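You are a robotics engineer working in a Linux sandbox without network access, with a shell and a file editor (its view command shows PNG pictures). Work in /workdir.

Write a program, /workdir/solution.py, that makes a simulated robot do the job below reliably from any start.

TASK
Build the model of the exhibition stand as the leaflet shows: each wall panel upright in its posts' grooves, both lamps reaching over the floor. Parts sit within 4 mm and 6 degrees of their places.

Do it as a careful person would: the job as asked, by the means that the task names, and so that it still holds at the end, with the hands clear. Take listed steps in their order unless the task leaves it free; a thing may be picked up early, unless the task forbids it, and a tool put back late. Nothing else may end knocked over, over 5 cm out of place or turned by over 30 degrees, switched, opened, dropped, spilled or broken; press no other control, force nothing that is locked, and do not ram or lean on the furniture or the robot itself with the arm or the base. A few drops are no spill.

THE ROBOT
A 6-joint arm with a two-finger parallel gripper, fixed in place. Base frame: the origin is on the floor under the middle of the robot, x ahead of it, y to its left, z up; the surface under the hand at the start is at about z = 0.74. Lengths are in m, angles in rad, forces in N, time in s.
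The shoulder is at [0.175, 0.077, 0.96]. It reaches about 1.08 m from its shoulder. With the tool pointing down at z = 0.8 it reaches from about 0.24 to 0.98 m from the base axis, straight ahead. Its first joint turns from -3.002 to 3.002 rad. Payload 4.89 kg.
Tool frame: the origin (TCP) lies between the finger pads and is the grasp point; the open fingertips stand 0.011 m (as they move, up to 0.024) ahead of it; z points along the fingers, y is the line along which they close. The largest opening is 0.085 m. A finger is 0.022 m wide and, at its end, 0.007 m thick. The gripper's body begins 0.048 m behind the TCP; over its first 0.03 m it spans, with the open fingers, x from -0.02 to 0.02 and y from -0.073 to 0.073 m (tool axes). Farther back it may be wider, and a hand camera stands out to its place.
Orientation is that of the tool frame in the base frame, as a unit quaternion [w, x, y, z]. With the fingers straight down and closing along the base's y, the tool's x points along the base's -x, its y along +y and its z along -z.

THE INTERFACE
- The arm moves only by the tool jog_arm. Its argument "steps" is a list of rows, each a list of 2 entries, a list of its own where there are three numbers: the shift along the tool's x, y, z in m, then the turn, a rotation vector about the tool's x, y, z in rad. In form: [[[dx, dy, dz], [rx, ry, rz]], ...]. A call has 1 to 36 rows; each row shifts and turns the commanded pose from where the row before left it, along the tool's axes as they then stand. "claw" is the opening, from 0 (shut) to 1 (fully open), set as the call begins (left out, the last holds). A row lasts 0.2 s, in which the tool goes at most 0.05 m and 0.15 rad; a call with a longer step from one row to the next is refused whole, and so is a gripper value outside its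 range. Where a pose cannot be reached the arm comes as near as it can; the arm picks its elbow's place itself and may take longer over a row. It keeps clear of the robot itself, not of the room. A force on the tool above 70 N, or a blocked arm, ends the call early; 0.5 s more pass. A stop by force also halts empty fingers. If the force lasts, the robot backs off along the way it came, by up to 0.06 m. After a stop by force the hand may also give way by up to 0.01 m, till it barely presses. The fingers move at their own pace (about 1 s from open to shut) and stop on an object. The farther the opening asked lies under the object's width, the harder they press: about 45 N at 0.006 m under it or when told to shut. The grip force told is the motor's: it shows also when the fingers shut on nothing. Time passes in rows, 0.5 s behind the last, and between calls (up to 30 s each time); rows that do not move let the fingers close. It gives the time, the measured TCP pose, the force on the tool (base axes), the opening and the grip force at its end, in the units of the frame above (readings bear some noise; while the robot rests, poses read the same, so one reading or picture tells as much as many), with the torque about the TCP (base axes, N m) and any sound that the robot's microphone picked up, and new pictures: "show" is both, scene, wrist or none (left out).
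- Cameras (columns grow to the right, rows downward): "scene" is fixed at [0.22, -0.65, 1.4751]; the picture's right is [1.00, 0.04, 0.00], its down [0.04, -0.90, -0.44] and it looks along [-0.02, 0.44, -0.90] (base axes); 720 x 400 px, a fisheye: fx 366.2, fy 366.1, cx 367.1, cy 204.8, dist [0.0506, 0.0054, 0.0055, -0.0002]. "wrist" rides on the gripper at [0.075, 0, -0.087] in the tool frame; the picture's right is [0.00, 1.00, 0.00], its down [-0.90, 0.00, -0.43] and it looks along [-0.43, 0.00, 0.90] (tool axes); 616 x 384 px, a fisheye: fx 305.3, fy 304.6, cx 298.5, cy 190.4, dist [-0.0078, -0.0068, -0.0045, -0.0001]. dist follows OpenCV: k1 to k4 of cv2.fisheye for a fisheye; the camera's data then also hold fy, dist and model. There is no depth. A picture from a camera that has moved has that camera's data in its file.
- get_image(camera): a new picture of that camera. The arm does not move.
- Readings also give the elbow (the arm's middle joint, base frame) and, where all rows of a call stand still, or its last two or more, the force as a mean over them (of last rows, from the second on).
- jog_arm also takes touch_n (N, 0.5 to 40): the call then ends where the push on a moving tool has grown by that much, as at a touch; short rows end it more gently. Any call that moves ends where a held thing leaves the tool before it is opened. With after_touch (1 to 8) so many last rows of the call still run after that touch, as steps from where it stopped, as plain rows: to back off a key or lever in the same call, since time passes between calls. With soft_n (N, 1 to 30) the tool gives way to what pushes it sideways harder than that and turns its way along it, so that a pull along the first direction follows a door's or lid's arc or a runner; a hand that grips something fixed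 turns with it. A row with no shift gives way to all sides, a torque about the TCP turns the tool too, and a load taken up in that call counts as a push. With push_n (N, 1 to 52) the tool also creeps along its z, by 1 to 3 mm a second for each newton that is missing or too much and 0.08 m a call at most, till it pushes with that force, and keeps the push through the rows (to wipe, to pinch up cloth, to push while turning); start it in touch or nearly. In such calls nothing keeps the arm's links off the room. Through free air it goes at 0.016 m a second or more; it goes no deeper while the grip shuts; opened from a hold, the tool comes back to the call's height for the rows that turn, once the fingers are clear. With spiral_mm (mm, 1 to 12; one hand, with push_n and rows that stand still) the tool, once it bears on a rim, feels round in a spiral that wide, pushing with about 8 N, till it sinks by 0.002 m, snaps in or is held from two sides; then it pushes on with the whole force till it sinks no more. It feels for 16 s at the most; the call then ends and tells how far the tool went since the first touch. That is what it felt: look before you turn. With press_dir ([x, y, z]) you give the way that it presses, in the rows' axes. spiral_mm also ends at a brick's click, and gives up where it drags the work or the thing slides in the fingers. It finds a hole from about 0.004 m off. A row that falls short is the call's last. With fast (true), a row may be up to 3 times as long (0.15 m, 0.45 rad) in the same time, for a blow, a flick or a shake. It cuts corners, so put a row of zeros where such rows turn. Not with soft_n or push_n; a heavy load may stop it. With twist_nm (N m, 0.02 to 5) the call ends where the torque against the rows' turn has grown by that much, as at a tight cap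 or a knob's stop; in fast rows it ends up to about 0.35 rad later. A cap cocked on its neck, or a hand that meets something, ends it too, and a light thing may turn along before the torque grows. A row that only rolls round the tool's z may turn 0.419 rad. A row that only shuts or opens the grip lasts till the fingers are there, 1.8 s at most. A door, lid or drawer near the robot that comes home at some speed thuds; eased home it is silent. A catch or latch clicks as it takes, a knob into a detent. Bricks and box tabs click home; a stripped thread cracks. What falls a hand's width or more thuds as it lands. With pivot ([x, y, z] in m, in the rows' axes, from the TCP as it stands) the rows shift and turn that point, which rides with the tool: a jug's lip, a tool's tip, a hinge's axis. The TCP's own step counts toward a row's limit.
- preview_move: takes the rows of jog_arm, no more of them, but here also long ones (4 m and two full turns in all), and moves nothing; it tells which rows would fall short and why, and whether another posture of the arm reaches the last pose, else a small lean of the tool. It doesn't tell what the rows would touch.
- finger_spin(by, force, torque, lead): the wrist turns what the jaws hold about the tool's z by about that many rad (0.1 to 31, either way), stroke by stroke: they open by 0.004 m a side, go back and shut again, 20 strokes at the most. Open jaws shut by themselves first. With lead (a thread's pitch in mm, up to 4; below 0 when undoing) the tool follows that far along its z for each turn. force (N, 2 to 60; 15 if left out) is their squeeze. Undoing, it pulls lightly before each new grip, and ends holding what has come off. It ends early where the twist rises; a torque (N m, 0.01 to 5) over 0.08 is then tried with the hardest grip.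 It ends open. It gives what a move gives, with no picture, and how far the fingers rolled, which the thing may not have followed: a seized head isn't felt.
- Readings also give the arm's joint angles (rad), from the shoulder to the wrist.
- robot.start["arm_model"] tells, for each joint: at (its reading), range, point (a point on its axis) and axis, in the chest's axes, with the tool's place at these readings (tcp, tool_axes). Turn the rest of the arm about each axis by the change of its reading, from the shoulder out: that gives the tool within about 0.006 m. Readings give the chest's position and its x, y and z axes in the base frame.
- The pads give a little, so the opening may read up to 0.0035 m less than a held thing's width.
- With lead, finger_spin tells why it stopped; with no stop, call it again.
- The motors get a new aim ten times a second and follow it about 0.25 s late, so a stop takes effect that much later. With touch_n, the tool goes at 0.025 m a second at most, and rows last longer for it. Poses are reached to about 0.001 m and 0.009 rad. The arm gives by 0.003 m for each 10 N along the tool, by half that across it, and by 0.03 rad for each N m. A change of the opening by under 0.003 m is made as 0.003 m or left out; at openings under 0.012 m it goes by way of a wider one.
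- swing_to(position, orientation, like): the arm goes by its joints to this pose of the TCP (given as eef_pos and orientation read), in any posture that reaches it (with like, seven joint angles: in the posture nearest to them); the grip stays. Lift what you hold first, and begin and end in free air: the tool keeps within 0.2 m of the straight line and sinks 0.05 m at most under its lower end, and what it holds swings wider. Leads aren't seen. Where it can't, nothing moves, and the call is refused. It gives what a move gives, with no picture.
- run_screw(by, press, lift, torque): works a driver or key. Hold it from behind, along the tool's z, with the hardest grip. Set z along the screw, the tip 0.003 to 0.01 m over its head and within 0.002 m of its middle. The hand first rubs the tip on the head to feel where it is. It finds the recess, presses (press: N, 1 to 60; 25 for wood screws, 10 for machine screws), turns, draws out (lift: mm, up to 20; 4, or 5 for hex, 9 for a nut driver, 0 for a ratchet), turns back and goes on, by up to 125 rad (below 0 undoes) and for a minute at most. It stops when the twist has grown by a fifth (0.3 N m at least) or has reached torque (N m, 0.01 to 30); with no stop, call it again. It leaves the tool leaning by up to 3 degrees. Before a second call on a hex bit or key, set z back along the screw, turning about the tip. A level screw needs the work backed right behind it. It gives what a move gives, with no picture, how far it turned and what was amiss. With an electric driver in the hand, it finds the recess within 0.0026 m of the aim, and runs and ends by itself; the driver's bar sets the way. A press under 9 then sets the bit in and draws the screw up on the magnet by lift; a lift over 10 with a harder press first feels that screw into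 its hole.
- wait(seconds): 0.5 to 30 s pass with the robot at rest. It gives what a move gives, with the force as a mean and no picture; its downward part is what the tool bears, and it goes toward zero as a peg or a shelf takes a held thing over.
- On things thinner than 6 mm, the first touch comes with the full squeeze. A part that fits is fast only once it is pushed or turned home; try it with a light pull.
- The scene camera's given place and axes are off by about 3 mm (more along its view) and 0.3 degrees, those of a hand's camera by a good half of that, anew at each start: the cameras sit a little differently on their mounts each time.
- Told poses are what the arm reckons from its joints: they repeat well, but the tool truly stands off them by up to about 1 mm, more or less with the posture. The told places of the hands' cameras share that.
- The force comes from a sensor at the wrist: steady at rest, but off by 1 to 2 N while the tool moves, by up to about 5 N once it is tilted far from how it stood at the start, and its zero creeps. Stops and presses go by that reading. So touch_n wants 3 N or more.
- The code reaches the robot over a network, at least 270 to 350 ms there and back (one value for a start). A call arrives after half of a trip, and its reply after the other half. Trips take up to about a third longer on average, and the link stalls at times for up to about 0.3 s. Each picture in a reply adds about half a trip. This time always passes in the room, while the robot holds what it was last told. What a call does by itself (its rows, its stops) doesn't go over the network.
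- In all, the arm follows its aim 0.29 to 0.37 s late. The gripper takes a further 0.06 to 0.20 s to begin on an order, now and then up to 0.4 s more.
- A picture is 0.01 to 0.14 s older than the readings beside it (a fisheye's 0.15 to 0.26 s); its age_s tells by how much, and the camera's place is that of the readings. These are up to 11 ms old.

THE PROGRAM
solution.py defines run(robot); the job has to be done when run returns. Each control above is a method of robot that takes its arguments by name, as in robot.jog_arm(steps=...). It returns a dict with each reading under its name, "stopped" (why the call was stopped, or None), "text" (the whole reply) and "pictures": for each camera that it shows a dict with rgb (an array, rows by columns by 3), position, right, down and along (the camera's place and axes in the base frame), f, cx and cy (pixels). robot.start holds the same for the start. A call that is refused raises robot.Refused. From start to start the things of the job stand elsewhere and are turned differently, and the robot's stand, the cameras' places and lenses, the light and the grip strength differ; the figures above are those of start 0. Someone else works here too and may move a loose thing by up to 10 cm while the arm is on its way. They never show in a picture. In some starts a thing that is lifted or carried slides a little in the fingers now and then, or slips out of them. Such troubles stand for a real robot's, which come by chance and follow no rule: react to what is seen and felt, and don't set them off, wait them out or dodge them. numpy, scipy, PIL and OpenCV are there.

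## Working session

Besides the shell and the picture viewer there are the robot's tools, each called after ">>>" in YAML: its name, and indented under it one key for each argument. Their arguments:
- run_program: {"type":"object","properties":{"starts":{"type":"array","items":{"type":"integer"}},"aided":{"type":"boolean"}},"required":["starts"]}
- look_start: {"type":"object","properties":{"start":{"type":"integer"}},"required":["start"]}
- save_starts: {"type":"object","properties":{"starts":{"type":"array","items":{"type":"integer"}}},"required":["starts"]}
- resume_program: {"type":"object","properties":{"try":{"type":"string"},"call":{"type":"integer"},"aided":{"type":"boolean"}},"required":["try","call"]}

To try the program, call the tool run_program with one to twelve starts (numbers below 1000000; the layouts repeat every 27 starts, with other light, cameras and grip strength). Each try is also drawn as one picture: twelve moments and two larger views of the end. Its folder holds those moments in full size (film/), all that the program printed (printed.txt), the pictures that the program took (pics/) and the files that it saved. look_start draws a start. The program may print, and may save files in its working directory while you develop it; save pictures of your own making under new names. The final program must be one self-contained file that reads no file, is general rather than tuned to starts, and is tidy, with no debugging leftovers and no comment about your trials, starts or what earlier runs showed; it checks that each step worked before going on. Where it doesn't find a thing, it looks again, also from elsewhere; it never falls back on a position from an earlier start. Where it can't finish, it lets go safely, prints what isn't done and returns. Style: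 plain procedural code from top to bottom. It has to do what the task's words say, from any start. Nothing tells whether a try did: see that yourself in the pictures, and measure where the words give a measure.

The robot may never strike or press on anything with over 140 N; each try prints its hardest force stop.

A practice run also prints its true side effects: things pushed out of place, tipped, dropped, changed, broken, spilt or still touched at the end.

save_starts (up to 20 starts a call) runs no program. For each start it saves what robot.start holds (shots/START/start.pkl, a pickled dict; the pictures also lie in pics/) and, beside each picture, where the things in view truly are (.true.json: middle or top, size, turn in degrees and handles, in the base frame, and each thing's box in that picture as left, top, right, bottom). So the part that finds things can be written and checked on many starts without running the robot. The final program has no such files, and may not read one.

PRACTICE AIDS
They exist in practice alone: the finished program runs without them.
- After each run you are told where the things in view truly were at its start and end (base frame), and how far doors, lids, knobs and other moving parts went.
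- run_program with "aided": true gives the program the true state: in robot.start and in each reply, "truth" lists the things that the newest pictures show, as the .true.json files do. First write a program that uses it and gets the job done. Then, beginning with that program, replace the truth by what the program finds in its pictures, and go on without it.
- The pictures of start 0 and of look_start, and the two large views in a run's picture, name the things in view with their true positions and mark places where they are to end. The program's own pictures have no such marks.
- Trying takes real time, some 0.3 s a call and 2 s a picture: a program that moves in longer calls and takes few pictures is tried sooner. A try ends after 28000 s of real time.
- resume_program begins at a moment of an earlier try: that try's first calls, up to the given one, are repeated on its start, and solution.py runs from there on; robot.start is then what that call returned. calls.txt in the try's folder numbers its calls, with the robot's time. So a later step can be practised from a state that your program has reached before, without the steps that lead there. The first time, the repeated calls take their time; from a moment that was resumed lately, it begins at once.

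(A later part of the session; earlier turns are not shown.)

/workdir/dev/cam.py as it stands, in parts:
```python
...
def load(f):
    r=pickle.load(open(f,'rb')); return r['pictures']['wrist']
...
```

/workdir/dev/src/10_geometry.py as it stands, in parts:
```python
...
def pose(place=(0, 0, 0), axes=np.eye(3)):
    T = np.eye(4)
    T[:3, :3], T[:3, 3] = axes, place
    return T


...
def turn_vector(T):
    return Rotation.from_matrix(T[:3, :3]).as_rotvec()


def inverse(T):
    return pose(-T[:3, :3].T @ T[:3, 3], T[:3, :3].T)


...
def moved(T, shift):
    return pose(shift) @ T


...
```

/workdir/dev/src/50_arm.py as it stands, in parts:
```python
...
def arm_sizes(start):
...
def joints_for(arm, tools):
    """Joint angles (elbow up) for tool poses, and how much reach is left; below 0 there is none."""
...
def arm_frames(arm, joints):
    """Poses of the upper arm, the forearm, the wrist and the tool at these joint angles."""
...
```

```bash
cd /workdir/dev; cat src/87_ahead* src/90_run* src/60_moves*
```

```text
# ---------------------------------------------------------------- thinking ahead

FLOOR_HOOKS = seat(1.7, -40.2, 22, -6.3)


def easiest(job, parts, goal, depth):
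    return next(ranked_plans(job, parts, goal, depth), SimpleNamespace(part=parts[0], cost=np.inf))


def imagined(job, shift):
    """A copy of what is known, with the floor shifted."""
    later = copy.copy(job)
    later.things = [copy.copy(thing) for thing in job.things]
    later.floor = later.things[job.things.index(job.floor)]
    set_floor(later, moved(job.floor.pose, shift))
    return later


def rehearse(later, tasks):
    """Builds on in an imagined world.  Gives each goal with its easiest plan, before the part is put there."""
    for kind, place in tasks:
        if spare(later, kind):
            goal = later.floor.pose @ place
            plan = easiest(later, spare(later, kind), goal, PARTS[kind].depth)
            yield goal, plan
            plan.part.seat, plan.part.pose = place, goal


def gaps_round(kind, poses, obstacles):
    """For each pose, the room between such a thing and the obstacles."""
    return np.min([gaps(np.array(poses) @ T, np.tile(half, (len(poses), 1)), obstacles)
                   for T, half in outline_boxes(kind, np.eye(4))], axis=0)


def in_floors_way(job, shift):
    """The things that the floor would come too near to, if it were shifted."""
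    things = []
    for thing in job.things:
        before, after = gaps_round("floor", [job.floor.pose, moved(job.floor.pose, shift)],
                                   outline_boxes(thing.kind, thing.pose))
        if thing is not job.floor and after < min(before - MM, (12 if thing.kind in LOOSE else 4) * MM):
            things.append(thing)
    return things


def floor_shift(job, tasks):
    """A short shift of the bare floor towards the robot, if its far seats are hard to reach; else zero."""
    def costs(shift):
        later = imagined(job, shift)
        later.things = [thing for thing in later.things if thing.kind not in LOOSE]
        return np.minimum([plan.cost for _, plan in rehearse(later, tasks)] + [0], 4 * HARD)

    def effort(shift):
        things, stays_on = in_floors_way(job, shift), on_bench(job, "floor", [moved(job.floor.pose, shift)])
        if any(thing.kind not in LOOSE for thing in things) or not stays_on:
            return np.inf
        return costs(shift).sum() + len(things)

    none = np.zeros(3)
    if job.floor_drawn or any(thing.seat is not None for thing in job.things) or costs(none).max() < HARD:
        return none
    bearing = bearing_of(job, job.floor.pose[:3, 3])[1]
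    shifts = [-length * turn(Z * (bearing + side))[:3, 0] for length in (0.03, 0.044) for side in (0, -0.35, 0.35)]
    return min([none] + shifts, key=effort)


def free_spots(job, later, part, twin):
    """Poses on the bench that are free for a part both now and later, the roomiest first.
    One that has fallen over may also be laid down another way.  A panel stands only in its slot."""
    if part.kind in PANELS:
        return [part.home]
    rests = [np.eye(4)] if is_upright(part.pose) else rests_of(part.kind)
    places = job.chance.permutation([spot for spot in job.bench.spots if bearing_of(job, spot)[0] < 0.85])
    poses = np.array([flat_pose(*place[:2], job.level, job.chance.uniform(-np.pi, np.pi)) @ job.chance.choice(rests)
                      for place in places for _ in range(12 if part.kind == "beam" else 1)])
    poses = poses[on_bench(job, part.kind, poses)]
    free = gaps_round(part.kind, poses, obstacles_but(job, part)[1:] + obstacles_but(later, twin)[1:])
    merit = free - 0.1 * np.maximum([bearing_of(job, T[:3, 3])[0] - 0.72 for T in poses], 0)
    return [poses[k] for k in np.argsort(-merit, kind="stable") if free[k] > 10 * MM]


def plan_aside(job, part, later, twin, goal, bound):
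    """A plan and a spot to set a part down on, from where it will cost less than the bound to bring to its goal."""
    if not any(can_take(job, part, obstacles_but(job, part))):
        return None
    rated = []
    for twin.pose in free_spots(job, later, part, twin)[:40]:
        cost = easiest(later, [twin], goal, PARTS[part.kind].depth).cost
        if cost < bound:
            rated.append((cost + easiest(job, [part], twin.pose, depth_in_rack(job, twin.pose)).cost, twin.pose))
    twin.pose = part.pose
    for cost, spot in sorted(rated, key=lambda pair: pair[0])[:5]:
        plan = choose_plan(job, [part], spot, depth_in_rack(job, spot)) if cost < np.inf else None
        if plan:
            return plan, spot @ plan.spin
    return None


def make_room(job, tasks, shift, in_the_way):
    """Sets aside the first part that is in the way, or that would be hard to get at when its turn comes.
    Tells whether there was one."""
    later = imagined(job, shift)
    for goal, plan in rehearse(later, tasks):
        part = job.things[later.things.index(plan.part)]
        if part in in_the_way or (plan.cost > HARD and not rack_round(job, part.pose)):
            found = plan_aside(job, part, later, plan.part, goal, np.inf if part in in_the_way else plan.cost - 2)
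            if found:
                plan, spot = found
                take(job, plan)
                set_down(job, spot @ turn(Z * yaw_of(plan.grasp.tool @ job.hold)))
                job.bad_grasps.pop()
                return True
    return False


def hook_grips(job, shift):
    """Tool poses in the floor's frame with the open fingertips on the bottoms of two pockets."""
    for tilt, heading in itertools.product(np.radians((0, 20, 30)), (np.pi / 2, -np.pi / 2)):
        corner = turn(Z * heading)[:3, 0] * (14 * np.sin(tilt) - 11) * MM
        grip = FLOOR_HOOKS @ upright_tool(corner, heading, tilt) @ pose((-0.011, 0, -fingertip_ahead(FULL_OPENING)))
        poses = [moved(job.floor.pose @ grip, shift * share + Z * height) for share in (0, 1) for height in (0, 0.04)]
        yield strain(job, poses, hand_boxes(FULL_OPENING), obstacles_but(job, job.floor)) + 4 * tilt, grip


def draw_floor(job, shift):
    """Sets the fingers into the pockets of the table and the counter, grips what is between and draws the floor."""
    grip = min(hook_grips(job, shift), key=lambda pair: pair[0])[1]
    for attempt in range(8):
        view = snap(job, way_to(job, moved(job.floor.pose @ grip, Z * 0.035), FULL_OPENING), claw=1)
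        if not measure_floor(job, view, FLOOR_HOOKS):
            job.floor.doubtful = True
            return
        target = moved(job.floor.pose @ grip, np.r_[job.chance.normal(0, min(0.4 * attempt, 1.2) * MM, 2), 0])
        glide(job, line(job.aim, moved(target, Z * 0.012), 0.008))
        feel(job, moved(target, -Z * 3 * MM), 5, MM)
        if job.tool[2, 3] < target[2, 3] + 3 * MM:
            job.floor_drawn = job.floor.doubtful = True
            jog(job, [moved(job.aim, Z * (job.tool[2, 3] + 0.5 * MM - job.aim[2, 3]))])
            jog(job, [job.aim], claw=0.8)
            start = job.tool[:3, 3]
            feel(job, moved(job.aim, shift), 35, 4 * MM)
            set_floor(job, moved(job.floor.pose, job.tool[:3, 3] - start))
            jog(job, [job.aim], claw=1)
        glide(job, line(job.aim, moved(job.aim, Z * 0.035), 0.008))
        if job.floor_drawn:
            return
    job.floor_drawn = True
    raise Trouble("the fingers do not get into the floor's pockets")


# ---------------------------------------------------------------- the job

def blockers(job, part):
    """The posts and loose parts that keep the hand from a part, those first that block the most grasps."""
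    movable = [thing for kind in dict.fromkeys(LOOSE + ["post"]) for thing in spare(job, kind) if thing is not part]
    tools = [part.pose @ grasp.tool for grasp in can_take(job, part, obstacles_but(job, part, *movable))] or [job.aim]
    blocked = {thing: (room(job, tools, hand_boxes(0.04), outline_boxes(thing.kind, thing.pose)) < 5 * MM).sum()
               for thing in movable}
    return sorted((thing for thing in movable if blocked[thing]), key=lambda thing: -blocked[thing])


def do_next(job):
    """Does the one thing that is due: clears up after a failed step, makes room, or builds in the next part.
    Within one of the leaflet's steps, a part that cannot be had yet waits for the others."""
    tasks, doubtful = open_tasks(job), [thing for thing in job.things if thing.doubtful]
    if job.held:
        return free_hand(job)
    if doubtful:
        return find_again(job, doubtful[0])
    first = tasks[0][0]
    if not spare(job, first):
        note_missing(job, look_over_bench(job, job.chance.uniform(-0.6, 0.6)))
    if not spare(job, first):
        raise Trouble(f"the {first} is not to be seen")
    shift = floor_shift(job, tasks)
    if make_room(job, tasks, shift, in_floors_way(job, shift)):
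        return None
    if np.any(shift):
        return draw_floor(job, shift)
    step = next(dict(step) for step in STEPS if first in dict(step))
    for kind, place in tasks:
        if kind in step and spare(job, kind):
            plan = choose_plan(job, spare(job, kind), job.floor.pose @ place, PARTS[kind].depth)
            if plan:
                return build_in(job, plan, place)
    part = spare(job, first)[0]
    if not any(make_room(job, tasks, shift, [thing]) for thing in blockers(job, part)):
        part.doubtful = part.dropped
        raise Trouble(f"there is no way to bring the {first} to its place")
    return None


def build(job):
    """Goes on till all is built and checked, or till several tries in a row have led no further."""
    outcomes, fewest = [], np.inf
    while open_tasks(job) or any(thing.doubtful for thing in job.things):
        if len(open_tasks(job)) < fewest:
            outcomes, fewest = [], len(open_tasks(job))
        try:
            do_next(job)
            outcomes.append(None)
        except (Trouble, job.robot.Refused) as trouble:
            print(f"Trouble: {trouble}.")
            outcomes.append(str(trouble))
        if len(outcomes) > 24 or (outcomes[-1] and outcomes.count(outcomes[-1]) > 4):
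            return


def withdraw(job):
    """Puts down what is still held and takes the hand up, clear of everything."""
    if job.held:
        try:
            free_hand(job)
        except Trouble:
            if job.held:
                feel(job, moved(job.aim, Z * (job.level - job.aim[2, 3])), 4, 4 * MM)
                let_go(job)
    radius, bearing = bearing_of(job, (job.floor.pose if job.floor else job.aim)[:3, 3])
    glide(job, way_to(job, upright_tool(polar(job, max(radius - 0.17, 0.4), bearing, 1.15), bearing)))


def run(robot):
    job = begin(robot)
    for stage in (survey, build, withdraw):
        try:
            if stage is not build or job.bench:
                stage(job)
        except (Trouble, robot.Refused) as trouble:
            print(f"Trouble: {trouble}.")
    undone = [kind for kind, _ in open_tasks(job)] + [t.kind for t in job.things if t.doubtful and t.seat is not None]
    print("Not done: " + ", ".join(undone) + "." if undone else "The stand is built.")


# ---------------------------------------------------------------- moving

class Trouble(Exception):
    """A step that did not work out."""


def take_reply(job, reply):
    job.reply = reply
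    w, x, y, z = reply["orientation"]
    job.tool = pose(reply["eef_pos"], Rotation.from_quat([x, y, z, w]).as_matrix())
    job.width = reply["grip_width"]


def has_hold(job):
    return job.width > job.grasp.width / 2


def jog(job, poses, **options):
    """Runs through the poses, one row each, and keeps track of where the arm is aimed."""
    for first in range(0, len(poses), 36):
        stations = [job.aim] + list(poses[first:first + 36])
        steps = [inverse(A) @ B for A, B in zip(stations, stations[1:])]
        rows = [[step[:3, 3].round(7).tolist(), turn_vector(step).round(7).tolist()] for step in steps]
        now = {key: value for key, value in options.items() if key != "show" or first + 36 >= len(poses)}
        take_reply(job, job.robot.jog_arm(steps=rows, **now))
        job.aim = stations[-1]
        distance, angle = apart(job.tool, job.aim)
        arrived = not job.reply["stopped"] and distance < (8 + 0.3 * options.get("touch_n", 0)) * MM and angle < 0.06
        if not arrived:
            fine = [between(A, B, share) for A, B in zip(stations, stations[1:]) for share in np.linspace(0, 1, 26)]
            job.aim = min(fine, key=lambda T: np.dot(apart(T, job.tool), (1, 0.05)))
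        if job.held and not has_hold(job):
            raise Trouble(f"the {job.held.kind} slipped out of the fingers")
        if not arrived:
            return False
    return True


def settle_aim(job):
    """In free air the arm stands within a millimetre and half a degree of its aim."""
    shift = job.tool[:3, 3] - job.aim[:3, 3]
    twist = turn_vector(job.tool @ inverse(job.aim))
    job.aim = pose(job.aim[:3, 3] + shift - np.clip(shift, -0.9 * MM, 0.9 * MM),
                   turn(twist - np.clip(twist, -0.007, 0.007))[:3, :3] @ job.aim[:3, :3])


def line(A, B, step=0.04):
    distance, angle = apart(A, B)
    count = int(max(distance / step, angle / (3.3 * step))) + 1
    return [between(A, B, (k + 1) / count) for k in range(count)]


def arc(arm, A, B, step=0.04):
    """Poses from A to B, evenly in the joints."""
    ends = joints_for(arm, [A, B])[0]
    count = 1
    while True:
        poses = arm_frames(arm, np.linspace(*ends, count + 1))[3]
        sizes = np.array([apart(P, Q) for P, Q in zip(poses, poses[1:])]) / (step, 3.3 * step)
        if sizes.max() <= 1.1:
            return list(poses[1:-1]) + [B]
        count = int(count * sizes.max()) + 1


def glide(job, poses, **options):
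    """A move through free air, which has to arrive."""
    arrived = jog(job, poses, **options)
    settle_aim(job)
    if not arrived:
        raise Trouble("the arm did not arrive: " + (job.reply["stopped"] or "it fell short"))


def snap(job, poses=(), **options):
    """Takes a picture with the wrist camera, after a move if one is given."""
    last = poses[-1] if len(poses) else job.aim
    glide(job, list(poses) + [last] * 4, show="wrist", **options)
    picture = job.reply["pictures"]["wrist"]
    return {"rgb": picture["rgb"], "tool": job.tool, "eye": job.tool @ job.mount, "opening": job.width,
            "focal": np.array([picture["f"], picture["fy"]]), "centre": np.array([picture["cx"], picture["cy"]]),
            "lens": np.r_[picture["dist"][::-1], 1.0], "gain": job.gain}


def polar(job, radius, bearing, z):
    return np.r_[job.arm["foot"][:2] + radius * np.array([np.cos(bearing), np.sin(bearing)]), z]


def bearing_of(job, point):
    """The distance and the direction of a point from the arm's first axis."""
    x, y = point[:2] - job.arm["foot"][:2]
    return np.hypot(x, y), np.arctan2(y, x)


def begin(robot):
    job = SimpleNamespace(robot=robot, arm=arm_sizes(robot.start), gain=np.ones(3), level=0.74, things=[],
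                          held=None, floor=None, bench=None, floor_drawn=False, bad_grasps=[],
                          chance=np.random.default_rng(0))
    take_reply(job, robot.start)
    job.tool[:3, :3] = Rotation.from_matrix(np.transpose(robot.start["arm_model"]["tool_axes"])).as_matrix()
    job.aim = job.tool
    job.mount = inverse(job.tool) @ camera_pose(robot.start["pictures"]["wrist"])
    return job
```

```bash
cd /workdir/dev; cat src/50_arm* src/65_world*; ls ../runs | tail -5; ls ../runs/050* | head -30
```

```text
# ---------------------------------------------------------------- the arm's geometry

FULL_OPENING = 0.085


def arm_sizes(start):
    model = start["arm_model"]
    points = np.array(model["point"])[[0, 1, 3, 4, 5, 6]]
    across = np.array(model["axis"][1])
    flat = points - np.outer((points - points[0]) @ across, across)
    return {"foot": points[0] + np.round(start["chest position"], 3),
            "upper": np.linalg.norm(flat[2] - flat[1]), "fore": np.linalg.norm(flat[3] - flat[2]),
            "side": (points[4] - points[0]) @ across, "wrist": np.linalg.norm(flat[5] - flat[4] + (
                np.array(model["tool_axes"][2]) * ((flat[4] - flat[5]) @ model["tool_axes"][2]))),
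            "hand": (np.array(model["tcp"]) - points[4]) @ model["tool_axes"][2],
            "range": np.array(model["range"])[[0, 1, 3, 4, 5, 6]]}


def rotations(axis, angles):
    return Rotation.from_rotvec(np.outer(angles, axis)).as_matrix()


def joints_for(arm, tools):
    """Joint angles (elbow up) for tool poses, and how much reach is left; below 0 there is none."""
    tools = np.reshape(tools, (-1, 4, 4))
    wrist = tools[:, :3, 3] - arm["hand"] * tools[:, :3, 2] - arm["foot"]
    radius = np.maximum(np.hypot(wrist[:, 0], wrist[:, 1]), arm["side"] + MM)
    swing = np.arctan2(wrist[:, 1], wrist[:, 0]) - np.arcsin(arm["side"] / radius)
    axes = rotations(Z, -swing) @ tools[:, :3, :3]
    lean = np.arcsin(np.clip(-axes[:, 1, 2], -1, 1))
    pitch = np.arctan2(-axes[:, 0, 2], -axes[:, 2, 2])
    rest = rotations(X, lean) @ rotations(Y, -pitch) @ axes
    roll = np.arctan2(rest[:, 1, 0], -rest[:, 0, 0])
    out = np.sqrt(radius ** 2 - arm["side"] ** 2) - arm["wrist"] * np.cos(pitch)
    up = wrist[:, 2] + arm["wrist"] * np.sin(pitch)
    span, upper, fore = np.hypot(out, up), arm["upper"], arm["fore"]
    elbow = np.arccos(np.clip((span ** 2 - upper ** 2 - fore ** 2) / (2 * upper * fore), -1, 1))
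    shoulder = np.arctan2(out, up) - np.arctan2(fore * np.sin(elbow), upper + fore * np.cos(elbow))
    joints = np.c_[swing, shoulder, elbow, shoulder + elbow - pitch, lean + np.pi / 2, roll]
    in_range = ((joints > arm["range"][:, 0] + 0.04) & (joints < arm["range"][:, 1] - 0.04)).all(1)
    usable = in_range & (np.abs(lean) < 68 * DEG) & (elbow < 2.6)
    return joints, np.where(usable, upper + fore - span - 3 * MM, -1.0)


def arm_frames(arm, joints):
    """Poses of the upper arm, the forearm, the wrist and the tool at these joint angles."""
    joints = np.reshape(joints, (-1, 6))
    frames = np.tile(np.eye(4), (4, len(joints), 1, 1))
    plane = rotations(Z, joints[:, 0])
    pitches = np.cumsum(joints[:, 1:4] * (1, 1, -1), axis=1)
    for k in range(3):
        frames[k, :, :3, :3] = plane @ rotations(Y, pitches[:, k])
    frames[3, :, :3, :3] = (frames[2, :, :3, :3] @ rotations(X, np.pi / 2 - joints[:, 4])
                            @ np.diag([-1.0, 1.0, -1.0]) @ rotations(Z, joints[:, 5]))
    frames[0, :, :3, 3] = arm["foot"]
    frames[1, :, :3, 3] = frames[0, :, :3, 3] + arm["upper"] * frames[0, :, :3, 2]
    frames[2, :, :3, 3] = frames[1, :, :3, 3] + arm["fore"] * frames[1, :, :3, 2]
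    frames[3, :, :3, 3] = (frames[2, :, :3, 3] + frames[2, :, :3, :3] @ (arm["wrist"], arm["side"], 0)
                           + arm["hand"] * frames[3, :, :3, 2])
    return frames


def bounds(low, high, T=np.eye(4)):
    """A box as its middle's pose and its half sizes."""
    low, high = np.asarray(low, float), np.asarray(high, float)
    return T @ pose((low + high) / 2), (high - low) / 2


def fingertip_ahead(opening):
    """The fingers swing forward as they shut."""
    link = 0.05715
    return 0.011 + 0.93 * (np.sqrt(link ** 2 - (opening / 2 - 0.0049) ** 2) - 0.043)


def finger_limits(opening):
    """Boxes round the pads, the fingers and their links, in the tool frame."""
    half, tip = opening / 2, fingertip_ahead(opening)
    limits = []
    for side in (-1, 1):
        for x, inner, outer, back, front in ((0.011, 0, 0.008, 0.040, 0), (0.0115, 0.002, 0.016, 0.050, 0.013),
                                             (0.0195, 0.003, 0.034, 0.075, 0.036)):
            ys = sorted((side * (half + inner), side * (half + outer)))
            limits.append(((-x, ys[0], tip - back), (x, ys[1], tip - front)))
    return limits


@functools.lru_cache(maxsize=None)
def finger_solids(opening):
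    """What of the hand hides things from its camera."""
    limits = finger_limits(opening) + [((-0.02, -0.075, -0.1), (0.02, 0.075, -0.056))]
    return [box(*np.transpose([low, high]) / MM + (-0.5, 0.5)) for low, high in limits]


def body_boxes(opening):
    """The gripper's body, the camera, the housing opposite to it and the knuckles, in the tool frame."""
    return [bounds((-0.040, -0.045, -0.300), (0.040, 0.045, -0.075)),
            bounds((0.035, -0.023, -0.130), (0.100, 0.023, -0.078)),
            bounds((-0.058, -0.022, -0.120), (-0.035, 0.022, -0.081)),
            bounds((-0.020, -0.066 - opening / 10, -0.100), (0.020, 0.066 + opening / 10, -0.048))]


def hand_boxes(opening):
    return body_boxes(opening) + [bounds(low, high) for low, high in finger_limits(opening)]


LINK_BOXES = [(0, bounds((-0.055, 0.075, -0.06), (0.055, 0.20, 0.485))),
              (1, bounds((-0.045, -0.04, -0.06), (0.045, 0.055, 0.392))),
              (2, bounds((-0.04, -0.06, -0.04), (0.04, 0.175, 0.04))),
              (2, bounds((-0.06, 0.094, -0.04), (0.14, 0.174, 0.04)))]


def gaps(frames, halves, obstacles, farthest=0.05):
    """For each of many boxes, a lower bound of its distance from the obstacles, up to the farthest that matters."""
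    nearest = np.full(len(frames), farthest)
    others = np.array([T for T, _ in obstacles])
    other_halves = np.array([half for _, half in obstacles])
    local = np.linalg.inv(others)[:, :3] @ frames[:, :, 3].T
    outside = np.maximum(np.abs(local) - other_halves[..., None], 0)
    m, n = np.nonzero((outside ** 2).sum(1) < (np.linalg.norm(halves, axis=1) + farthest) ** 2)
    A, B = frames[n, :3, :3].transpose(0, 2, 1), others[m, :3, :3].transpose(0, 2, 1)
    crossed = np.cross(A[:, :, None], B[:, None, :]).reshape(-1, 9, 3)
    lengths = np.linalg.norm(crossed, axis=2, keepdims=True)
    axes = np.concatenate([A, B, np.where(lengths > 1e-3, crossed / (lengths + 1e-12), A[:, :1])], axis=1)
    spread = (np.abs(axes @ A.transpose(0, 2, 1)) @ halves[n, :, None]
              + np.abs(axes @ B.transpose(0, 2, 1)) @ other_halves[m, :, None])
    offset = np.abs(axes @ (frames[n, :3, 3] - others[m, :3, 3])[:, :, None])
    np.minimum.at(nearest, n, (offset - spread).max(axis=(1, 2)))
    return nearest


def clearance(arm, joints, tool_boxes, obstacles, farthest=0.05):
    """The room left between the obstacles and the arm with its tool's boxes, at each set of joint angles."""
    frames = arm_frames(arm, joints)
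    boxes = LINK_BOXES + [(3, b) for b in tool_boxes]
    placed = np.concatenate([frames[link] @ T for link, (T, _) in boxes])
    halves = np.repeat([half for _, (_, half) in boxes], frames.shape[1], axis=0)
    return gaps(placed, halves, obstacles, farthest).reshape(len(boxes), -1).min(0)


def upright_tool(place, heading, tilt=0.0):
    """Fingers down, with the camera looking along the heading; a tilt turns the fingers that way too."""
    return flat_pose(*place, heading) @ turn(Y * (np.pi - tilt))


# ---------------------------------------------------------------- what stands where

@dataclass(eq=False)
class Thing:
    kind: str
    pose: np.ndarray
    seat: np.ndarray = None
    doubtful: bool = False
    home: np.ndarray = None
    dropped: bool = False


def outline_boxes(kind, T):
    """Boxes round a thing of this kind and pose."""
    form = SHAPES[kind]
    if kind == "leaflet":
        _, depth, height = np.ptp(form["solids"][0]["corners"], axis=0)
        slanted = T @ turn(X * np.arctan2(height, depth))
        return [bounds((-0.215, 0, -0.05), (0.215, np.hypot(depth, height) + 0.01, 0.006), slanted)]
    if kind in ("lamp", "beam"):
        return [bounds(body["corners"].min(0), body["corners"].max(0), T) for body in form["solids"]]
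    return [bounds(form["low"], form["high"], T)]


def scenery(job, *without):
    """The things that can hide something from the camera."""
    return [(SHAPES[thing.kind]["solids"], job.tool @ job.hold if thing is job.held else thing.pose)
            for thing in job.things if thing not in without]


def obstacles_but(job, *without):
    bench = bounds((-3, -3, job.level - 0.5), (3, 3, job.level))
    return [bench] + [b for thing in job.things if thing not in without for b in outline_boxes(thing.kind, thing.pose)]


def laden_boxes(opening, kind=None, hold=None):
    return hand_boxes(opening) + (outline_boxes(kind, hold) if kind else [])


def settle_parts(job):
    """What is built on the floor goes with it."""
    for thing in job.things:
        if thing.seat is not None:
            thing.pose = job.floor.pose @ thing.seat


def set_floor(job, T):
    job.floor.pose = flat_pose(T[0, 3], T[1, 3], job.level, yaw_of(T))
    settle_parts(job)


def spare(job, kind):
    return [thing for thing in job.things if thing.kind == kind and thing.seat is None]


def open_tasks(job):
    """The empty seats in the leaflet's order.  Within one of its steps the far ones come first."""
    def nearness(task):
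        return -bearing_of(job, (job.floor.pose @ task[1])[:3, 3])[0] if job.floor else 0

    taken = [thing.seat[:3, 3] for thing in job.things if thing.seat is not None]
    return [(kind, place) for step in STEPS for kind, place in sorted(step, key=nearness)
            if not any(np.allclose(place[:3, 3], spot) for spot in taken)]
050_start455
050_start456
050_start457
050_start458
050_start459
../runs/050_start448:
calls.txt
film
film.png
pics
printed.txt
solution.py

../runs/050_start449:
calls.txt
film
film.png
pics
printed.txt
solution.py

../runs/050_start450:
calls.txt
film
film.png
pics
printed.txt
solution.py

../runs/050_start451:
calls.txt
film
film.png
pics
printed.txt
```

```bash
cd /workdir; cat runs/050_start459/printed.txt; sed -n 88,125p runs/050_start459/calls.txt | cut -c1-400
```

```text
Trouble: the counter slipped out of the fingers.
Trouble: the arm did not arrive: it fell short.
Trouble: the arm did not arrive: it fell short.
Trouble: the arm did not arrive: it fell short.
Trouble: the arm did not arrive: it fell short.
Trouble: the arm did not arrive: it fell short.
Trouble: the arm did not arrive: it fell short.
Not done: counter, post, post, post, post, post, post, teal panel, white panel, orange panel, purple panel, lamp, lamp, beam.
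88 328.6 s jog_arm
89 329.9 s jog_arm
90 331.1 s jog_arm
91 333.0 s jog_arm
92 334.6 s jog_arm
93 337.5 s jog_arm
94 343.9 s preview_move
95 350.6 s jog_arm
96 352.1 s jog_arm
97 355.5 s jog_arm
98 358.0 s jog_arm
99 359.6 s jog_arm
100 363.8 s jog_arm
101 365.1 s jog_arm
102 366.4 s jog_arm
103 367.7 s jog_arm
104 369.0 s jog_arm
105 377.3 s jog_arm
106 379.0 s jog_arm
107 380.7 s jog_arm
108 383.5 s jog_arm
109 386.0 s jog_arm
```

View /workdir/runs/050_start459/film.png

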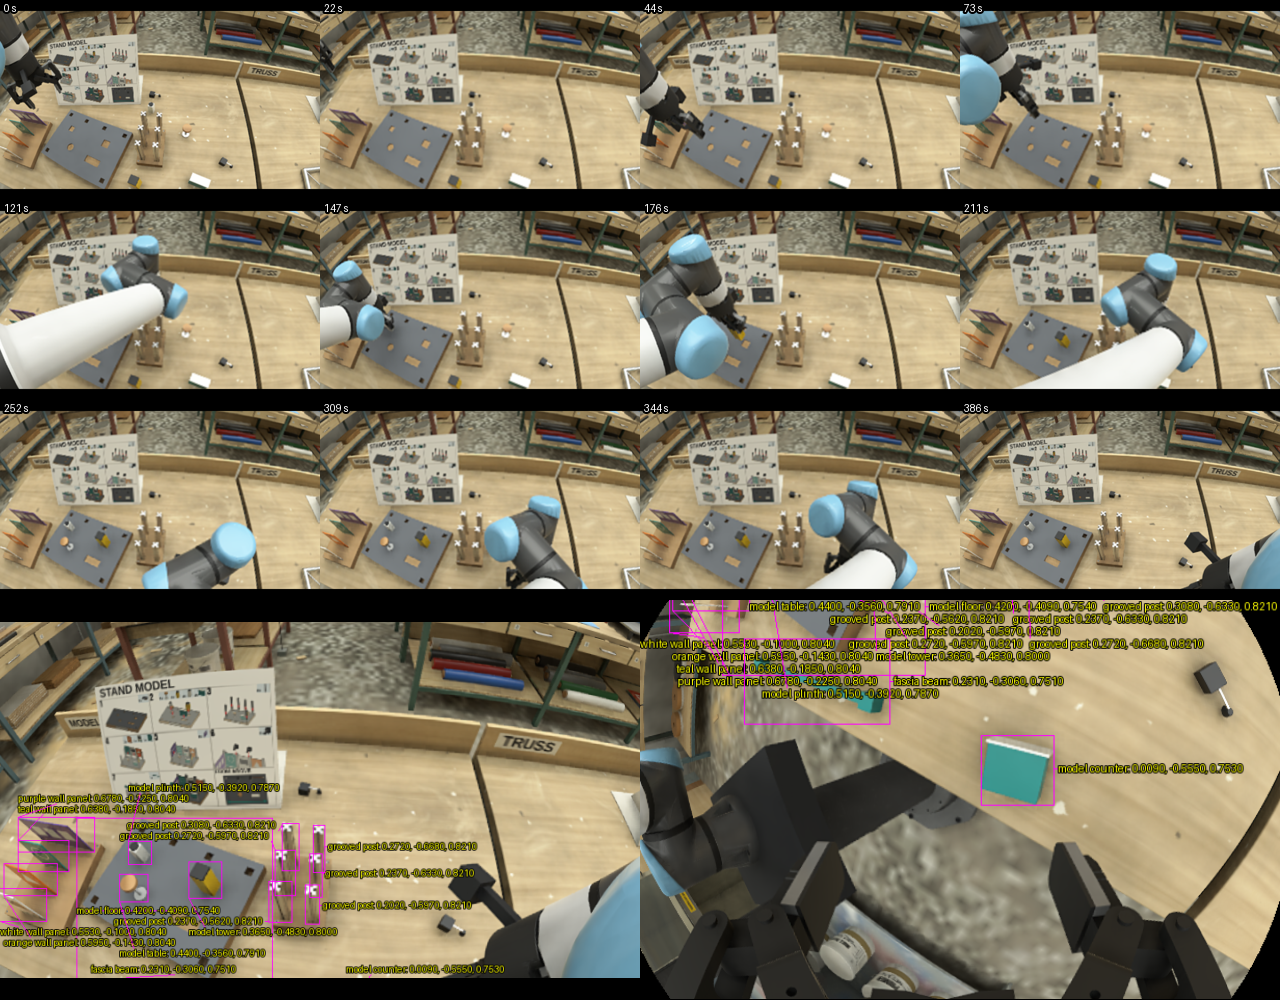

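```bash
cd /workdir/dev; cat t131.py; cat t137.py; cat x_res2.py; cat build.py; cat src/20_parts*
```

```text
from wd import *
import json,os
RUN='047_start442'
st=pickle.load(open('/workdir/shots/442/start.pkl','rb'))
job=begin(SimpleNamespace(start=st)); told=job.mount.copy()
def view(n,opening=0.085):
    c=json.load(open(f'/workdir/runs/{RUN}/pics/{n:03d}_wrist.json'))
    rgb=cv2.imread(f'/workdir/runs/{RUN}/pics/{n:03d}_wrist.png')[:,:,::-1].copy()
    tool=camera_pose(c)@inverse(told)
    return dict(rgb=rgb,eye=tool@job.mount,tool=tool,opening=opening,gain=job.gain,focal=np.array([c['f'],c['fy']]),centre=np.array([c['cx'],c['cy']]),lens=np.r_[c['dist'][::-1],1.0])
cf='cache/j442.pkl'
if not os.path.exists(cf):
    job.floor=Thing('floor',flat_pose(.515,.424,.74,-38*DEG)); job.things.append(job.floor)
    V=[view(n) for n in (3,5,6,8,9,11,12,14)]
    job.gain=slate_gain(V,job.floor.pose)
    for v in V: v['gain']=job.gain
    r,T=best_in(job,V,'floor',job.floor.pose[:3,3],0.15,[job.floor]); set_floor(job,T)
    fl,cor=calibrate(V+[view(n) for n in (15,17,18,20,21,23,26)],job.floor.pose)
    job.mount,job.level=job.mount@cor,fl[2,3]; set_floor(job,fl)
    for kind in missing(job): note(job,V,kind,0.33)
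    map_bench(job,V)
    pickle.dump((job.mount,job.level,job.gain,job.bench,[(t.kind,t.pose) for t in job.things]),open(cf,'wb'))
job.mount,job.level,job.gain,job.bench,th=pickle.load(open(cf,'rb'))
job.things=[Thing(*t) for t in th]; job.floor=job.things[0]
for kind,place in STEPS[0]+STEPS[1]:
    spare(job,kind)[0].seat=place
P=spare(job,'orange panel')[0]; P.seat=seat(92,92,28); settle_parts(job)
if __name__=='__main__':
    print(show(job.floor.pose),[t.kind for t in job.things])
    v=view(256,0.021); print(measure_floor(job,v,P.seat),show(job.floor.pose))
    a,T=confirm(job,P,[v]); print('close',a,tw(inverse(P.pose)@T),sits_at(P,T))
    V=[view(n) for n in (257,258,259)]
    a,T=confirm(job,P,V); print('far',a,tw(inverse(P.pose)@T),sits_at(P,T))
    set_floor(job,job.floor.pose)
    a,T=confirm(job,P,V); print('far',a,tw(inverse(P.pose)@T),sits_at(P,T))
    for form in SHAPES,MARKED:
        for sp,re in (((3,3,1,.7,.7,6),(10,6,3,1.5)),((1,1,1,.3,.3,.5),(3,1.5)),((1,1,1,.3,.3,.5),(4,2.5,1.5))):
            U,a,n=fit(V,form[P.kind],P.pose,sp,scenery(job,P),None,re); print(round(a,2),n,tw(inverse(P.pose)@U))
    r,U=rate_fallen(V,MARKED[P.kind],P.pose,scenery(job,P)); print('rate at seat',r,tw(inverse(P.pose)@U))
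    for k in range(2):
        r,U=best_near(job,V,P.kind,carry(P.pose,middle_of(SHAPES[P.kind])),[P]); print('near',r,tw(inverse(P.pose)@U),sits_at(P,U))
    save(tile([over(v,[(SHAPES[P.kind],T),(SHAPES[P.kind],P.pose)],others=scenery(job,P)) for v in V],3))
from t131 import *
v=view(256,0.021); measure_floor(job,v,P.seat); set_floor(job,job.floor.pose)
P.pose=P.pose@pose(-X*4.2*MM); P.seat=None
rack=[t for t in job.things if t.kind=='panel rack'][0]
slots=[rack.pose@seat(x,y,4) for x,y in SLOTS['panel rack']]
for t,T in zip([t for t in job.things if t.kind in PANELS],slots): t.home=T; print(t.kind,show(T),show(t.pose))
job.tool=job.aim=view(259)['tool']; job.width=0.085
d={k:v for k,v in vars(job).items() if k not in ('robot','reply','grasp')}
d['things']=[(t.kind,t.pose,t.seat,t.doubtful,t.home,t.dropped) for t in job.things]; d['floor']=0
pickle.dump(d,open('/workdir/dev/cache/r442_0219.pkl','wb'))
_run2=run
def run(robot):
    DEV.resume='/workdir/dev/cache/r442_0219.pkl'
    state=SimpleNamespace(phase=0,fail=False)
    _put=put_in
    def put(job,place):
        if state.fail:
            state.fail=False; raise Trouble('forced')
        return _put(job,place)
    globals()['put_in']=put
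    def stop(job):
        part=[t for t in job.things if t.kind=='orange panel'][0]
        if part.seat is not None and not part.doubtful and not job.held:
            state.phase+=1
            if state.phase==2: return True
            part.seat=None; state.fail=True
        return DEV.calls>500
    DEV.stop=stop
    _r=restore
    def r2(robot,f):
        job=_r(robot,f); take_reply(job,robot.start); settle_aim(job); P('aim',tw(inverse(job.tool)@job.aim)); return job
    globals()['restore']=r2
    _run2(robot)
#!/usr/bin/env python3
"""build.py [extra.py ...]: concatenates src/*.py (and dev extras) into solution.py"""
import glob,sys
parts=sorted(glob.glob('/workdir/dev/src/*.py'))+sys.argv[1:]
open('/workdir/solution.py','w').write(''.join(open(f).read() for f in parts))


# ---------------------------------------------------------------- the kit
# Shapes are in mm, with the origin in the middle of the underside.

POST_HOLES = [(-138, 92), (-46, 92), (46, 92), (138, 92), (-138, -92), (138, -92)]
SLOTS = {"post rack": [(x, y) for y in (-50, 0, 50) for x in (-25, 25)],
         "panel rack": [(0, y) for y in (-90, -30, 30, 90)]}
FLOOR_TOP = 28


def floor_solids():
    skin = (FLOOR_TOP - 0.04, FLOOR_TOP)
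    mark = (FLOOR_TOP, FLOOR_TOP + 0.04)
    pockets = [block(22.6, 22.6, mark, "board", (-90, 35)), block(28.6, 28.6, mark, "board", (85, 35)),
               disc(28.4, mark, "board", (-45, -35)), block(60.6, 25.6, mark, "board", (70, -45))]
    holes = [block(16, 16, mark, "hole", at) for at in POST_HOLES]
    return [block(320, 230, (0, skin[0])), block(320, 230, skin, "slate")] + pockets + holes


def post_solids():
    levels = ((0, 7.4, 2.5), (4, 7.7, 2.2), (150, 7.7, 2.2), (154, 7.4, 2.5))
    bars = [solid([(sx * x, sy * y, z) for z, outer, inner in levels
                   for x in (inner, outer) for y in (inner, outer)], "metal")
            for sx in (-1, 1) for sy in (-1, 1)]
    return bars + [block(7.2, 7.2, (0, 154), "metal")]


def post_rack_solids(filled):
    posts = [block(15.4, 15.4, (30, 158), "metal", at) for at in SLOTS["post rack"] if filled]
    return [block(90, 140, (0, 30), "board")] + posts


def panel_shape(width, colour, stripe=None):
    band = [block(width + 0.08, 3.08, (16.8, 24), stripe)] if stripe else []
    return shape([block(width, 3, (0, 120), colour)] + band, least=6)


def panel_rack_solids():
    slots = [block(84, 4, (22, 22.04), None, at) for at in SLOTS["panel rack"]]
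    return [block(200, 220, (0, 22), "board")] + slots


def racked_panel_hints():
    return [([block(83, 9, (22, 100), colour, at) for at in SLOTS["panel rack"]], False)
            for colour in ("jade", "orange", "purple")]


def table_solids():
    return [disc(28.2, (0, 7.3), "metal"), disc(7.7, (7.3, 50), "metal"), disc(34, (50, 58), "cork")]


def lamp_solids():
    return [block(22.3, 22.3, (0, 22), "black"),
            box((-1.5, 1.5), (-32, -11.15), (18.5, 21), "metal"),
            solid(ring(11.8, 8.5, (0, -35), 12) + ring(6.8, 20.5, (0, -35), 12), "black")]


def beam_solids():
    caps = [block(22.3, 22.3, (0, 22), "teal", (x, 0)) for x in (-138, 138)]
    return caps + [block(253.7, 9.8, (0, 22), "teal")]


def leaflet_solids():
    sheet = [(x, y + back, z) for x in (-210.5, 210.5) for y, z in ((0, 4), (150, 265)) for back in (0, 1)]
    return [solid(sheet, "paper"), box((-210, 210), (1, 191), (0, 3.5))]


SHAPES = {
    "floor": shape(floor_solids(), 4 * MM),
    "leaflet": shape(leaflet_solids(), 6 * MM),
    "post rack": shape(post_rack_solids(False), 4 * MM),
    "filled post rack": shape(post_rack_solids(True), 4 * MM),
    "panel rack": shape(panel_rack_solids(), 4 * MM, hints=racked_panel_hints()),
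    "table": shape(table_solids(), hints=[(table_solids()[:1], True)]),
    "tower": shape([block(27.6, 27.6, (0, 70.5), "yellow"), block(27.6, 27.6, (70.5, 76), "black")]),
    "plinth": shape([block(21.7, 21.7, (0, 48), "white"), disc(20, (48, 51), "black")]),
    "counter": shape([block(59.6, 24.4, (0, 50), "green"), block(64.4, 28.2, (50, 53), "white")]),
    "post": shape(post_solids()),
    "teal panel": panel_shape(83, "jade"),
    "white panel": panel_shape(83, "white"),
    "orange panel": panel_shape(83, "orange"),
    "purple panel": panel_shape(175, "purple"),
    "lamp": shape(lamp_solids(), 1.5 * MM),
    "beam": shape(beam_solids()),
}
# The same with the stripes and sockets that tell which way up a fallen part lies.
MARKED = {
    **SHAPES,
    "teal panel": panel_shape(83, "jade", "white"),
    "white panel": panel_shape(83, "white", "jade"),
    "orange panel": panel_shape(83, "orange", "white"),
    "purple panel": panel_shape(175, "purple", "white"),
    "beam": shape(beam_solids() + [block(16, 16, (-0.04, 0), None, (x, 0)) for x in (-138, 138)]),
}


def handling(widths, grips, depth, turns, end=0):
    return SimpleNamespace(widths=widths, grips=grips, depth=depth * MM, turns=turns, end=end * MM)


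# A part's widths across its y and its x, where the jaws can take it so; its grips, each as the x and z
# of the point to hold and how far the fingertips pass it; how deep it goes in; in how many turns it fits;
# and for a long part, how far along its x the camera has to stand to see its end.
POST_GRIPS = [(0, 142, 21), (0, 130, 21), (0, 116, 21), (0, 103, 14), (0, 90, 9), (0, 90, 0)]
PANEL_GRIPS = [(0, 104, 22), (0, 86, 22), (-15, 90, 22), (15, 90, 22)]
PARTS = {
    "table": handling((34, 34), [(0, 54, 18), (0, 54, 9)], 6, 12),
    "tower": handling((27.6, 27.6), [(0, 64, 20), (0, 68, 8), (0, 55, 5)], 6, 4),
    "plinth": handling((21.7, 21.7), [(0, 38, 18), (0, 42, 8), (0, 33, 2)], 6, 4),
    "counter": handling((28.2, 64.4), [(0, 51, 16), (0, 51, 9), (0, 47, 4)], 6, 2),
    "post": handling((15.4, 15.4), POST_GRIPS, 22, 4),
    "teal panel": handling((3, None), PANEL_GRIPS, 132, 2, 50),
    "white panel": handling((3, None), PANEL_GRIPS, 132, 2, 50),
    "orange panel": handling((3, None), PANEL_GRIPS, 132, 2, 50),
    "purple panel": handling((3, None), [(x, z, 22) for z in (104, 88) for x in (-35, 35, 0, -62, 62)], 132, 2, 96),
    "lamp": handling((22.3, 22.3), [(0, 14, 9), (0, 17, 7), (0, 11, 2), (-12.5, 12, 4), (12.5, 12, 4)], 11, 1),
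    "beam": handling((9.8, None), [(x, z, 9) for z in (13, 17) for x in (-60, 60, 0)], 11, 2, 127),
}


def middle_of(form):
    return (form["low"] + form["high"]) / 2


def rests_of(kind):
    """The ways in which a part can rest on a level: upright, on one of its sides, or upside down if that shows."""
    corners, rests = SHAPES[kind]["corners"], [np.eye(4)]
    planes = ConvexHull(corners).equations
    middle = np.r_[0, 0, corners[:, 2].max() / 2]
    for way in (Y, X, -X)[:{1: 3, 2: 2}.get(PARTS[kind].turns, 1)] + (Z,) * int(np.ptp(corners) < 0.12):
        down = planes[np.argmin(planes[:, :3] @ way / (planes @ np.r_[middle, 1])), :3]
        T = turn(unit(np.cross(Z, down) + 1e-6 * X) * np.arccos(-down[2])) @ pose(-middle)
        rests.append(moved(T, -Z * carry(T, corners)[:, 2].min()))
    return rests


def seat(x, y, z, yaw=0):
    return flat_pose(x * MM, y * MM, z * MM, yaw * DEG)


# The leaflet's steps, with the parts' seats in the floor's frame.
STEPS = [
    [("table", seat(-45, -35, 22)), ("tower", seat(85, 35, 22)),
     ("plinth", seat(-90, 35, 22)), ("counter", seat(70, -45, 22))],
    [("post", seat(x, y, 6)) for x, y in POST_HOLES],
    [("teal panel", seat(-92, 92, 28)), ("white panel", seat(0, 92, 28)), ("orange panel", seat(92, 92, 28))],
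    [("purple panel", seat(-138, 0, 28, 90))],
    [("lamp", seat(-46, 92, 149)), ("lamp", seat(46, 92, 149))],
    [("beam", seat(0, -92, 149))],
]
```

```bash
cd /workdir/dev; cat > x_q3.py <<'EOF'


def run(robot):
    import pickle
    st = robot.start
    print(st["text"][:900])
    w, x, y, z = st["orientation"]
    T = pose(st["eef_pos"], Rotation.from_quat([x, y, z, w]).as_matrix())
    arm = pickle.load(open('/workdir/dev/cache/arm459.pkl', 'rb'))
    q = joints_for(arm, T)
    print('joints', q)
    def pv(name, poses):
        stations = [T] + poses
        steps = [inverse(A) @ B for A, B in zip(stations, stations[1:])]
        rows = [[s[:3, 3].tolist(), turn_vector(s).tolist()] for s in steps]
        try:
            print(name, '=>', robot.preview_move(steps=rows)["text"][:500])
        except robot.Refused as e:
            print(name, 'refused', e)
    pv('up', [moved(T, Z * h) for h in (0.02, 0.05, 0.1, 0.2)])
    pv('down', [moved(T, -Z * h) for h in (0.01, 0.02, 0.04)])
    for k in range(6):
        for s in (-1, 1):
            pv(f'joint {k} {s}', list(arm_frames(arm, [q[0][0] + np.eye(6)[k] * s * d for d in (0.03, 0.1, 0.2)])[3]))
EOF
cat > t140.py <<'EOF'
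from wd import *
import glob
f=sorted(glob.glob('/workdir/shots/*/start.pkl'))
print([x for x in f if '459' in x or '/0/' in x or '/27/' in x])
st=pickle.load(open('/workdir/shots/0/start.pkl','rb'))
arm=arm_sizes(st); print(arm)
pickle.dump(arm,open('cache/arm459.pkl','wb'))
EOF
OMP_NUM_THREADS=1 python3 t140.py; python3 build.py x_q3.py
```

```text
['/workdir/shots/0/start.pkl']
{'foot': array([0.06, 0.  , 0.96]), 'upper': np.float64(0.4249658130382864), 'fore': np.float64(0.39201956388527637), 'side': np.float64(0.13397031), 'wrist': np.float64(0.10001260393778778), 'hand': np.float64(0.24211147000000002), 'range': array([[-2.9671,  2.9671],
       [-1.6581,  1.9548],
       [ 0.0349,  2.8623],
       [-1.1519,  4.7648],
       [-2.9671,  2.9671],
       [-3.0543,  3.0543]])}
```

>>> save_starts:
  starts: [459]

```text
shots/459: start.pkl, pics/000_scene.true.json, pics/000_wrist.true.json
```

```bash
cd /workdir/dev; cat > t140.py <<'EOF'
from wd import *
st=pickle.load(open('/workdir/shots/459/start.pkl','rb'))
arm=arm_sizes(st); print(arm)
pickle.dump(arm,open('cache/arm459.pkl','wb'))
print(st['pictures']['scene']['position'])
EOF
OMP_NUM_THREADS=1 python3 t140.py; cat wd.py
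```

```text
{'foot': array([0.06, 0.  , 0.96]), 'upper': np.float64(0.4249557611209621), 'fore': np.float64(0.3920040923032242), 'side': np.float64(0.13395912000000001), 'wrist': np.float64(0.10000448591192895), 'hand': np.float64(0.24210072000000002), 'range': array([[-2.9671,  2.9671],
       [-1.6581,  1.9548],
       [ 0.0349,  2.8623],
       [-1.1519,  4.7648],
       [-2.9671,  2.9671],
       [-3.0543,  3.0543]])}
[ 0.05   -0.5     1.3152]
from dbg import *
import dbg,time
dbg.robot_allows=lambda *a:True
def world(s):
    th,arm,level,gain=pickle.load(open(f'/workdir/dev/cache/world_{s}.pkl','rb'))
    job=SimpleNamespace(arm=arm,level=level,held=None,things=[Thing(k,T) for k,T in th],gain=gain,chance=np.random.default_rng(0),bad_grasps=[],floor_drawn=False,bench=pickle.load(open(f'/workdir/dev/cache/bench_{s}.pkl','rb')))
    job.floor=job.things[0]
    b=bearing_of(job,job.floor.pose[:3,3])[1]
    job.aim=job.tool=upright_tool(polar(job,0.5,b,1.15),b); job.width=.085
    return job
import os
LAY=[s for s in range(27) if os.path.exists(f'/workdir/dev/cache/world_{s}.pkl')]
def tilt_of(g): return round(float(np.arcsin(np.clip(g.tool[2,0],-1,1))/DEG))

LOG=[]
def _take(job,plan): job.hold=inverse(plan.grasp.tool); job.held=plan.part; job.plan=plan; job.bad_grasps.append(np.eye(4))
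def _set_down(job,goal):
    LOG.append(f'ASIDE:{job.held.kind[:4]}{job.plan.cost:.1f}'); job.held.pose=goal; job.held=None
def _build_in(job,plan,place):
    if plan.cost>3: LOG.append(f'{plan.part.kind[:3]}{plan.cost:.1f}/{tilt_of(plan.grasp)}')
    plan.part.seat=place@plan.spin; settle_parts(job)
def _draw(job,shift):
    c,g=min(hook_grips(job,shift),key=lambda p:p[0]); left=[t.kind for t in in_floors_way(job,shift)]
    LOG.append(f'DRAW{np.linalg.norm(shift)*1e3:.0f}({c:.1f}){left or ""}'); set_floor(job,moved(job.floor.pose,shift)); job.floor_drawn=True
    if hasattr(job,'hook'): job.hook(job)
dbg.take,dbg.set_down,dbg.build_in,dbg.draw_floor=_take,_set_down,_build_in,_draw
def dry(job):
    LOG.clear(); t=time.time()
    for k in range(35):
        if not open_tasks(job): break
        try: do_next(job)
        except Trouble as e: LOG.append('TROUBLE '+str(e)); break
    return ' '.join(LOG)+f' left {len(open_tasks(job))} {time.time()-t:.0f}s'
```

>>> resume_program:
  try: "050_start459"
  call: 101

```text
start 459: the program ran to its end; ended at 370 s after 14 calls; force stops 0; side effects: sm counter is still touched; picture: runs/052_start459/film.png
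truly, at the start (base frame, m): model floor middle [0.42, -0.409, 0.754], turned -149.0 degrees; grooved post middle [0.237, -0.562, 0.821], turned -135.0 degrees; grooved post middle [0.202, -0.597, 0.821], turned -135.0 degrees; grooved post middle [0.272, -0.597, 0.821], turned -135.0 degrees; grooved post middle [0.237, -0.633, 0.821], turned -135.0 degrees; grooved post middle [0.308, -0.633, 0.821], turned -135.0 degrees; grooved post middle [0.272, -0.668, 0.821], turned -135.0 degrees; white wall panel middle [0.553, -0.1, 0.804], turned -135.0 degrees; orange wall panel middle [0.595, -0.143, 0.804], turned -135.0 degrees; teal wall panel middle [0.638, -0.185, 0.804], turned -135.0 degrees; purple wall panel middle [0.678, -0.225, 0.804], turned -135.0 degrees; model counter middle [0.052, -0.652, 0.766], turned 25.0 degrees; model plinth middle [0.391, -0.717, 0.765], turned 29.0 degrees; model tower middle [0.181, -0.492, 0.778], turned 121.0 degrees; model table middle [0.216, -0.75, 0.769], turned 48.0 degrees; fascia beam middle [0.231, -0.306, 0.751], turned -131.0 degrees
truly, at the end (base frame, m): model floor middle [0.42, -0.409, 0.754], turned -149.0 degrees; grooved post middle [0.237, -0.562, 0.821], turned -135.0 degrees; grooved post middle [0.202, -0.597, 0.821], turned -135.0 degrees; grooved post middle [0.272, -0.597, 0.821], turned -135.0 degrees; grooved post middle [0.237, -0.633, 0.821], turned -135.0 degrees; grooved post middle [0.308, -0.633, 0.821], turned -135.0 degrees; grooved post middle [0.272, -0.668, 0.821], turned -135.0 degrees; white wall panel middle [0.553, -0.1, 0.804], turned -135.0 degrees; orange wall panel middle [0.595, -0.143, 0.804], turned -135.0 degrees; teal wall panel middle [0.638, -0.185, 0.804],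 turned -135.0 degrees; purple wall panel middle [0.678, -0.225, 0.804], turned -135.0 degrees; model counter middle [0.005, -0.556, 0.925], turned 67.0 degrees; model plinth middle [0.515, -0.392, 0.787], turned 121.0 degrees; model tower middle [0.365, -0.483, 0.8], turned 31.0 degrees; model table middle [0.44, -0.356, 0.791], turned -16.0 degrees; fascia beam middle [0.231, -0.306, 0.751], turned -131.0 degrees
time_s: 365.1
eef_pos: [0.0217, -0.5712, 0.9401]
orientation: [-0.21, 0.951, -0.202, 0.099]
contact_force: [0.3, 0.3, -1.3]
ft_torque: [0.0, 0.0, 0.0]
grip_width: 0.064
finger_force: 42.9
joint angles: [-1.93, 0.478, 0.0, 1.452, 1.478, 1.442, 1.6]
elbow: [-0.0019, -0.1849, 1.337]
out of reach, approached as far as the arm can: row 1 (row 1: the arm would meet the robot's body; short by 0.021 m and 0.0 rad)
joints allow a turn about the tool's z of: [1.396, -4.538]
chest position: [-0.0002, -0.0001, 0.9598]
chest axes: [[1.0, 0.0, 0.0], [0.0, 1.0, 0.0], [0.0, 0.0, 1.0]]
joints (array([[-1.93056208,  0.47892785,  1.44998383,  1.47707201,  1.44120386,
         1.59979975]]), array([0.20207121]))
up => would fall short: row 1, 2, 3, 4 (row 1: the arm would meet the robot's body; short by 0.02 m and 0.0 rad; no clear posture reaches the last pose from here; it does with the tool turned by [-0.227, 0.105, -0.035] rad about the base axes)
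down => every row is in reach
joint 0 -1 => would fall short: row 1, 2, 3 (row 1: the arm would meet the robot's body; short by 0.017 m and 0.035 rad; another posture of the arm reaches the last pose)
joint 0 1 => every row is in reach
joint 1 -1 => would fall short: row 1, 2, 3 (row 1: the arm would meet the robot's body; short by 0.016 m and 0.035 rad; no clear posture reaches the last pose from here; it does with the tool turned by [-0.105, -0.227, -0.07] rad about the base axes)
joint 1 1 => every row is in reach
joint 2 -1 => every row is in reach
joint 2 1 => would fall short: row 1, 2, 3 (row 1: the arm would meet the robot's body; short by 0.011 m and 0.017 rad; another posture of the arm reaches the last pose)
joint 3 -1 => every row is in reach
joint 3 1 => every row is in reach
joint 4 -1 => every row is in reach
joint 4 1 => every row is in reach
joint 5 -1 => every row is in reach
joint 5 1 => every row is in reach
```

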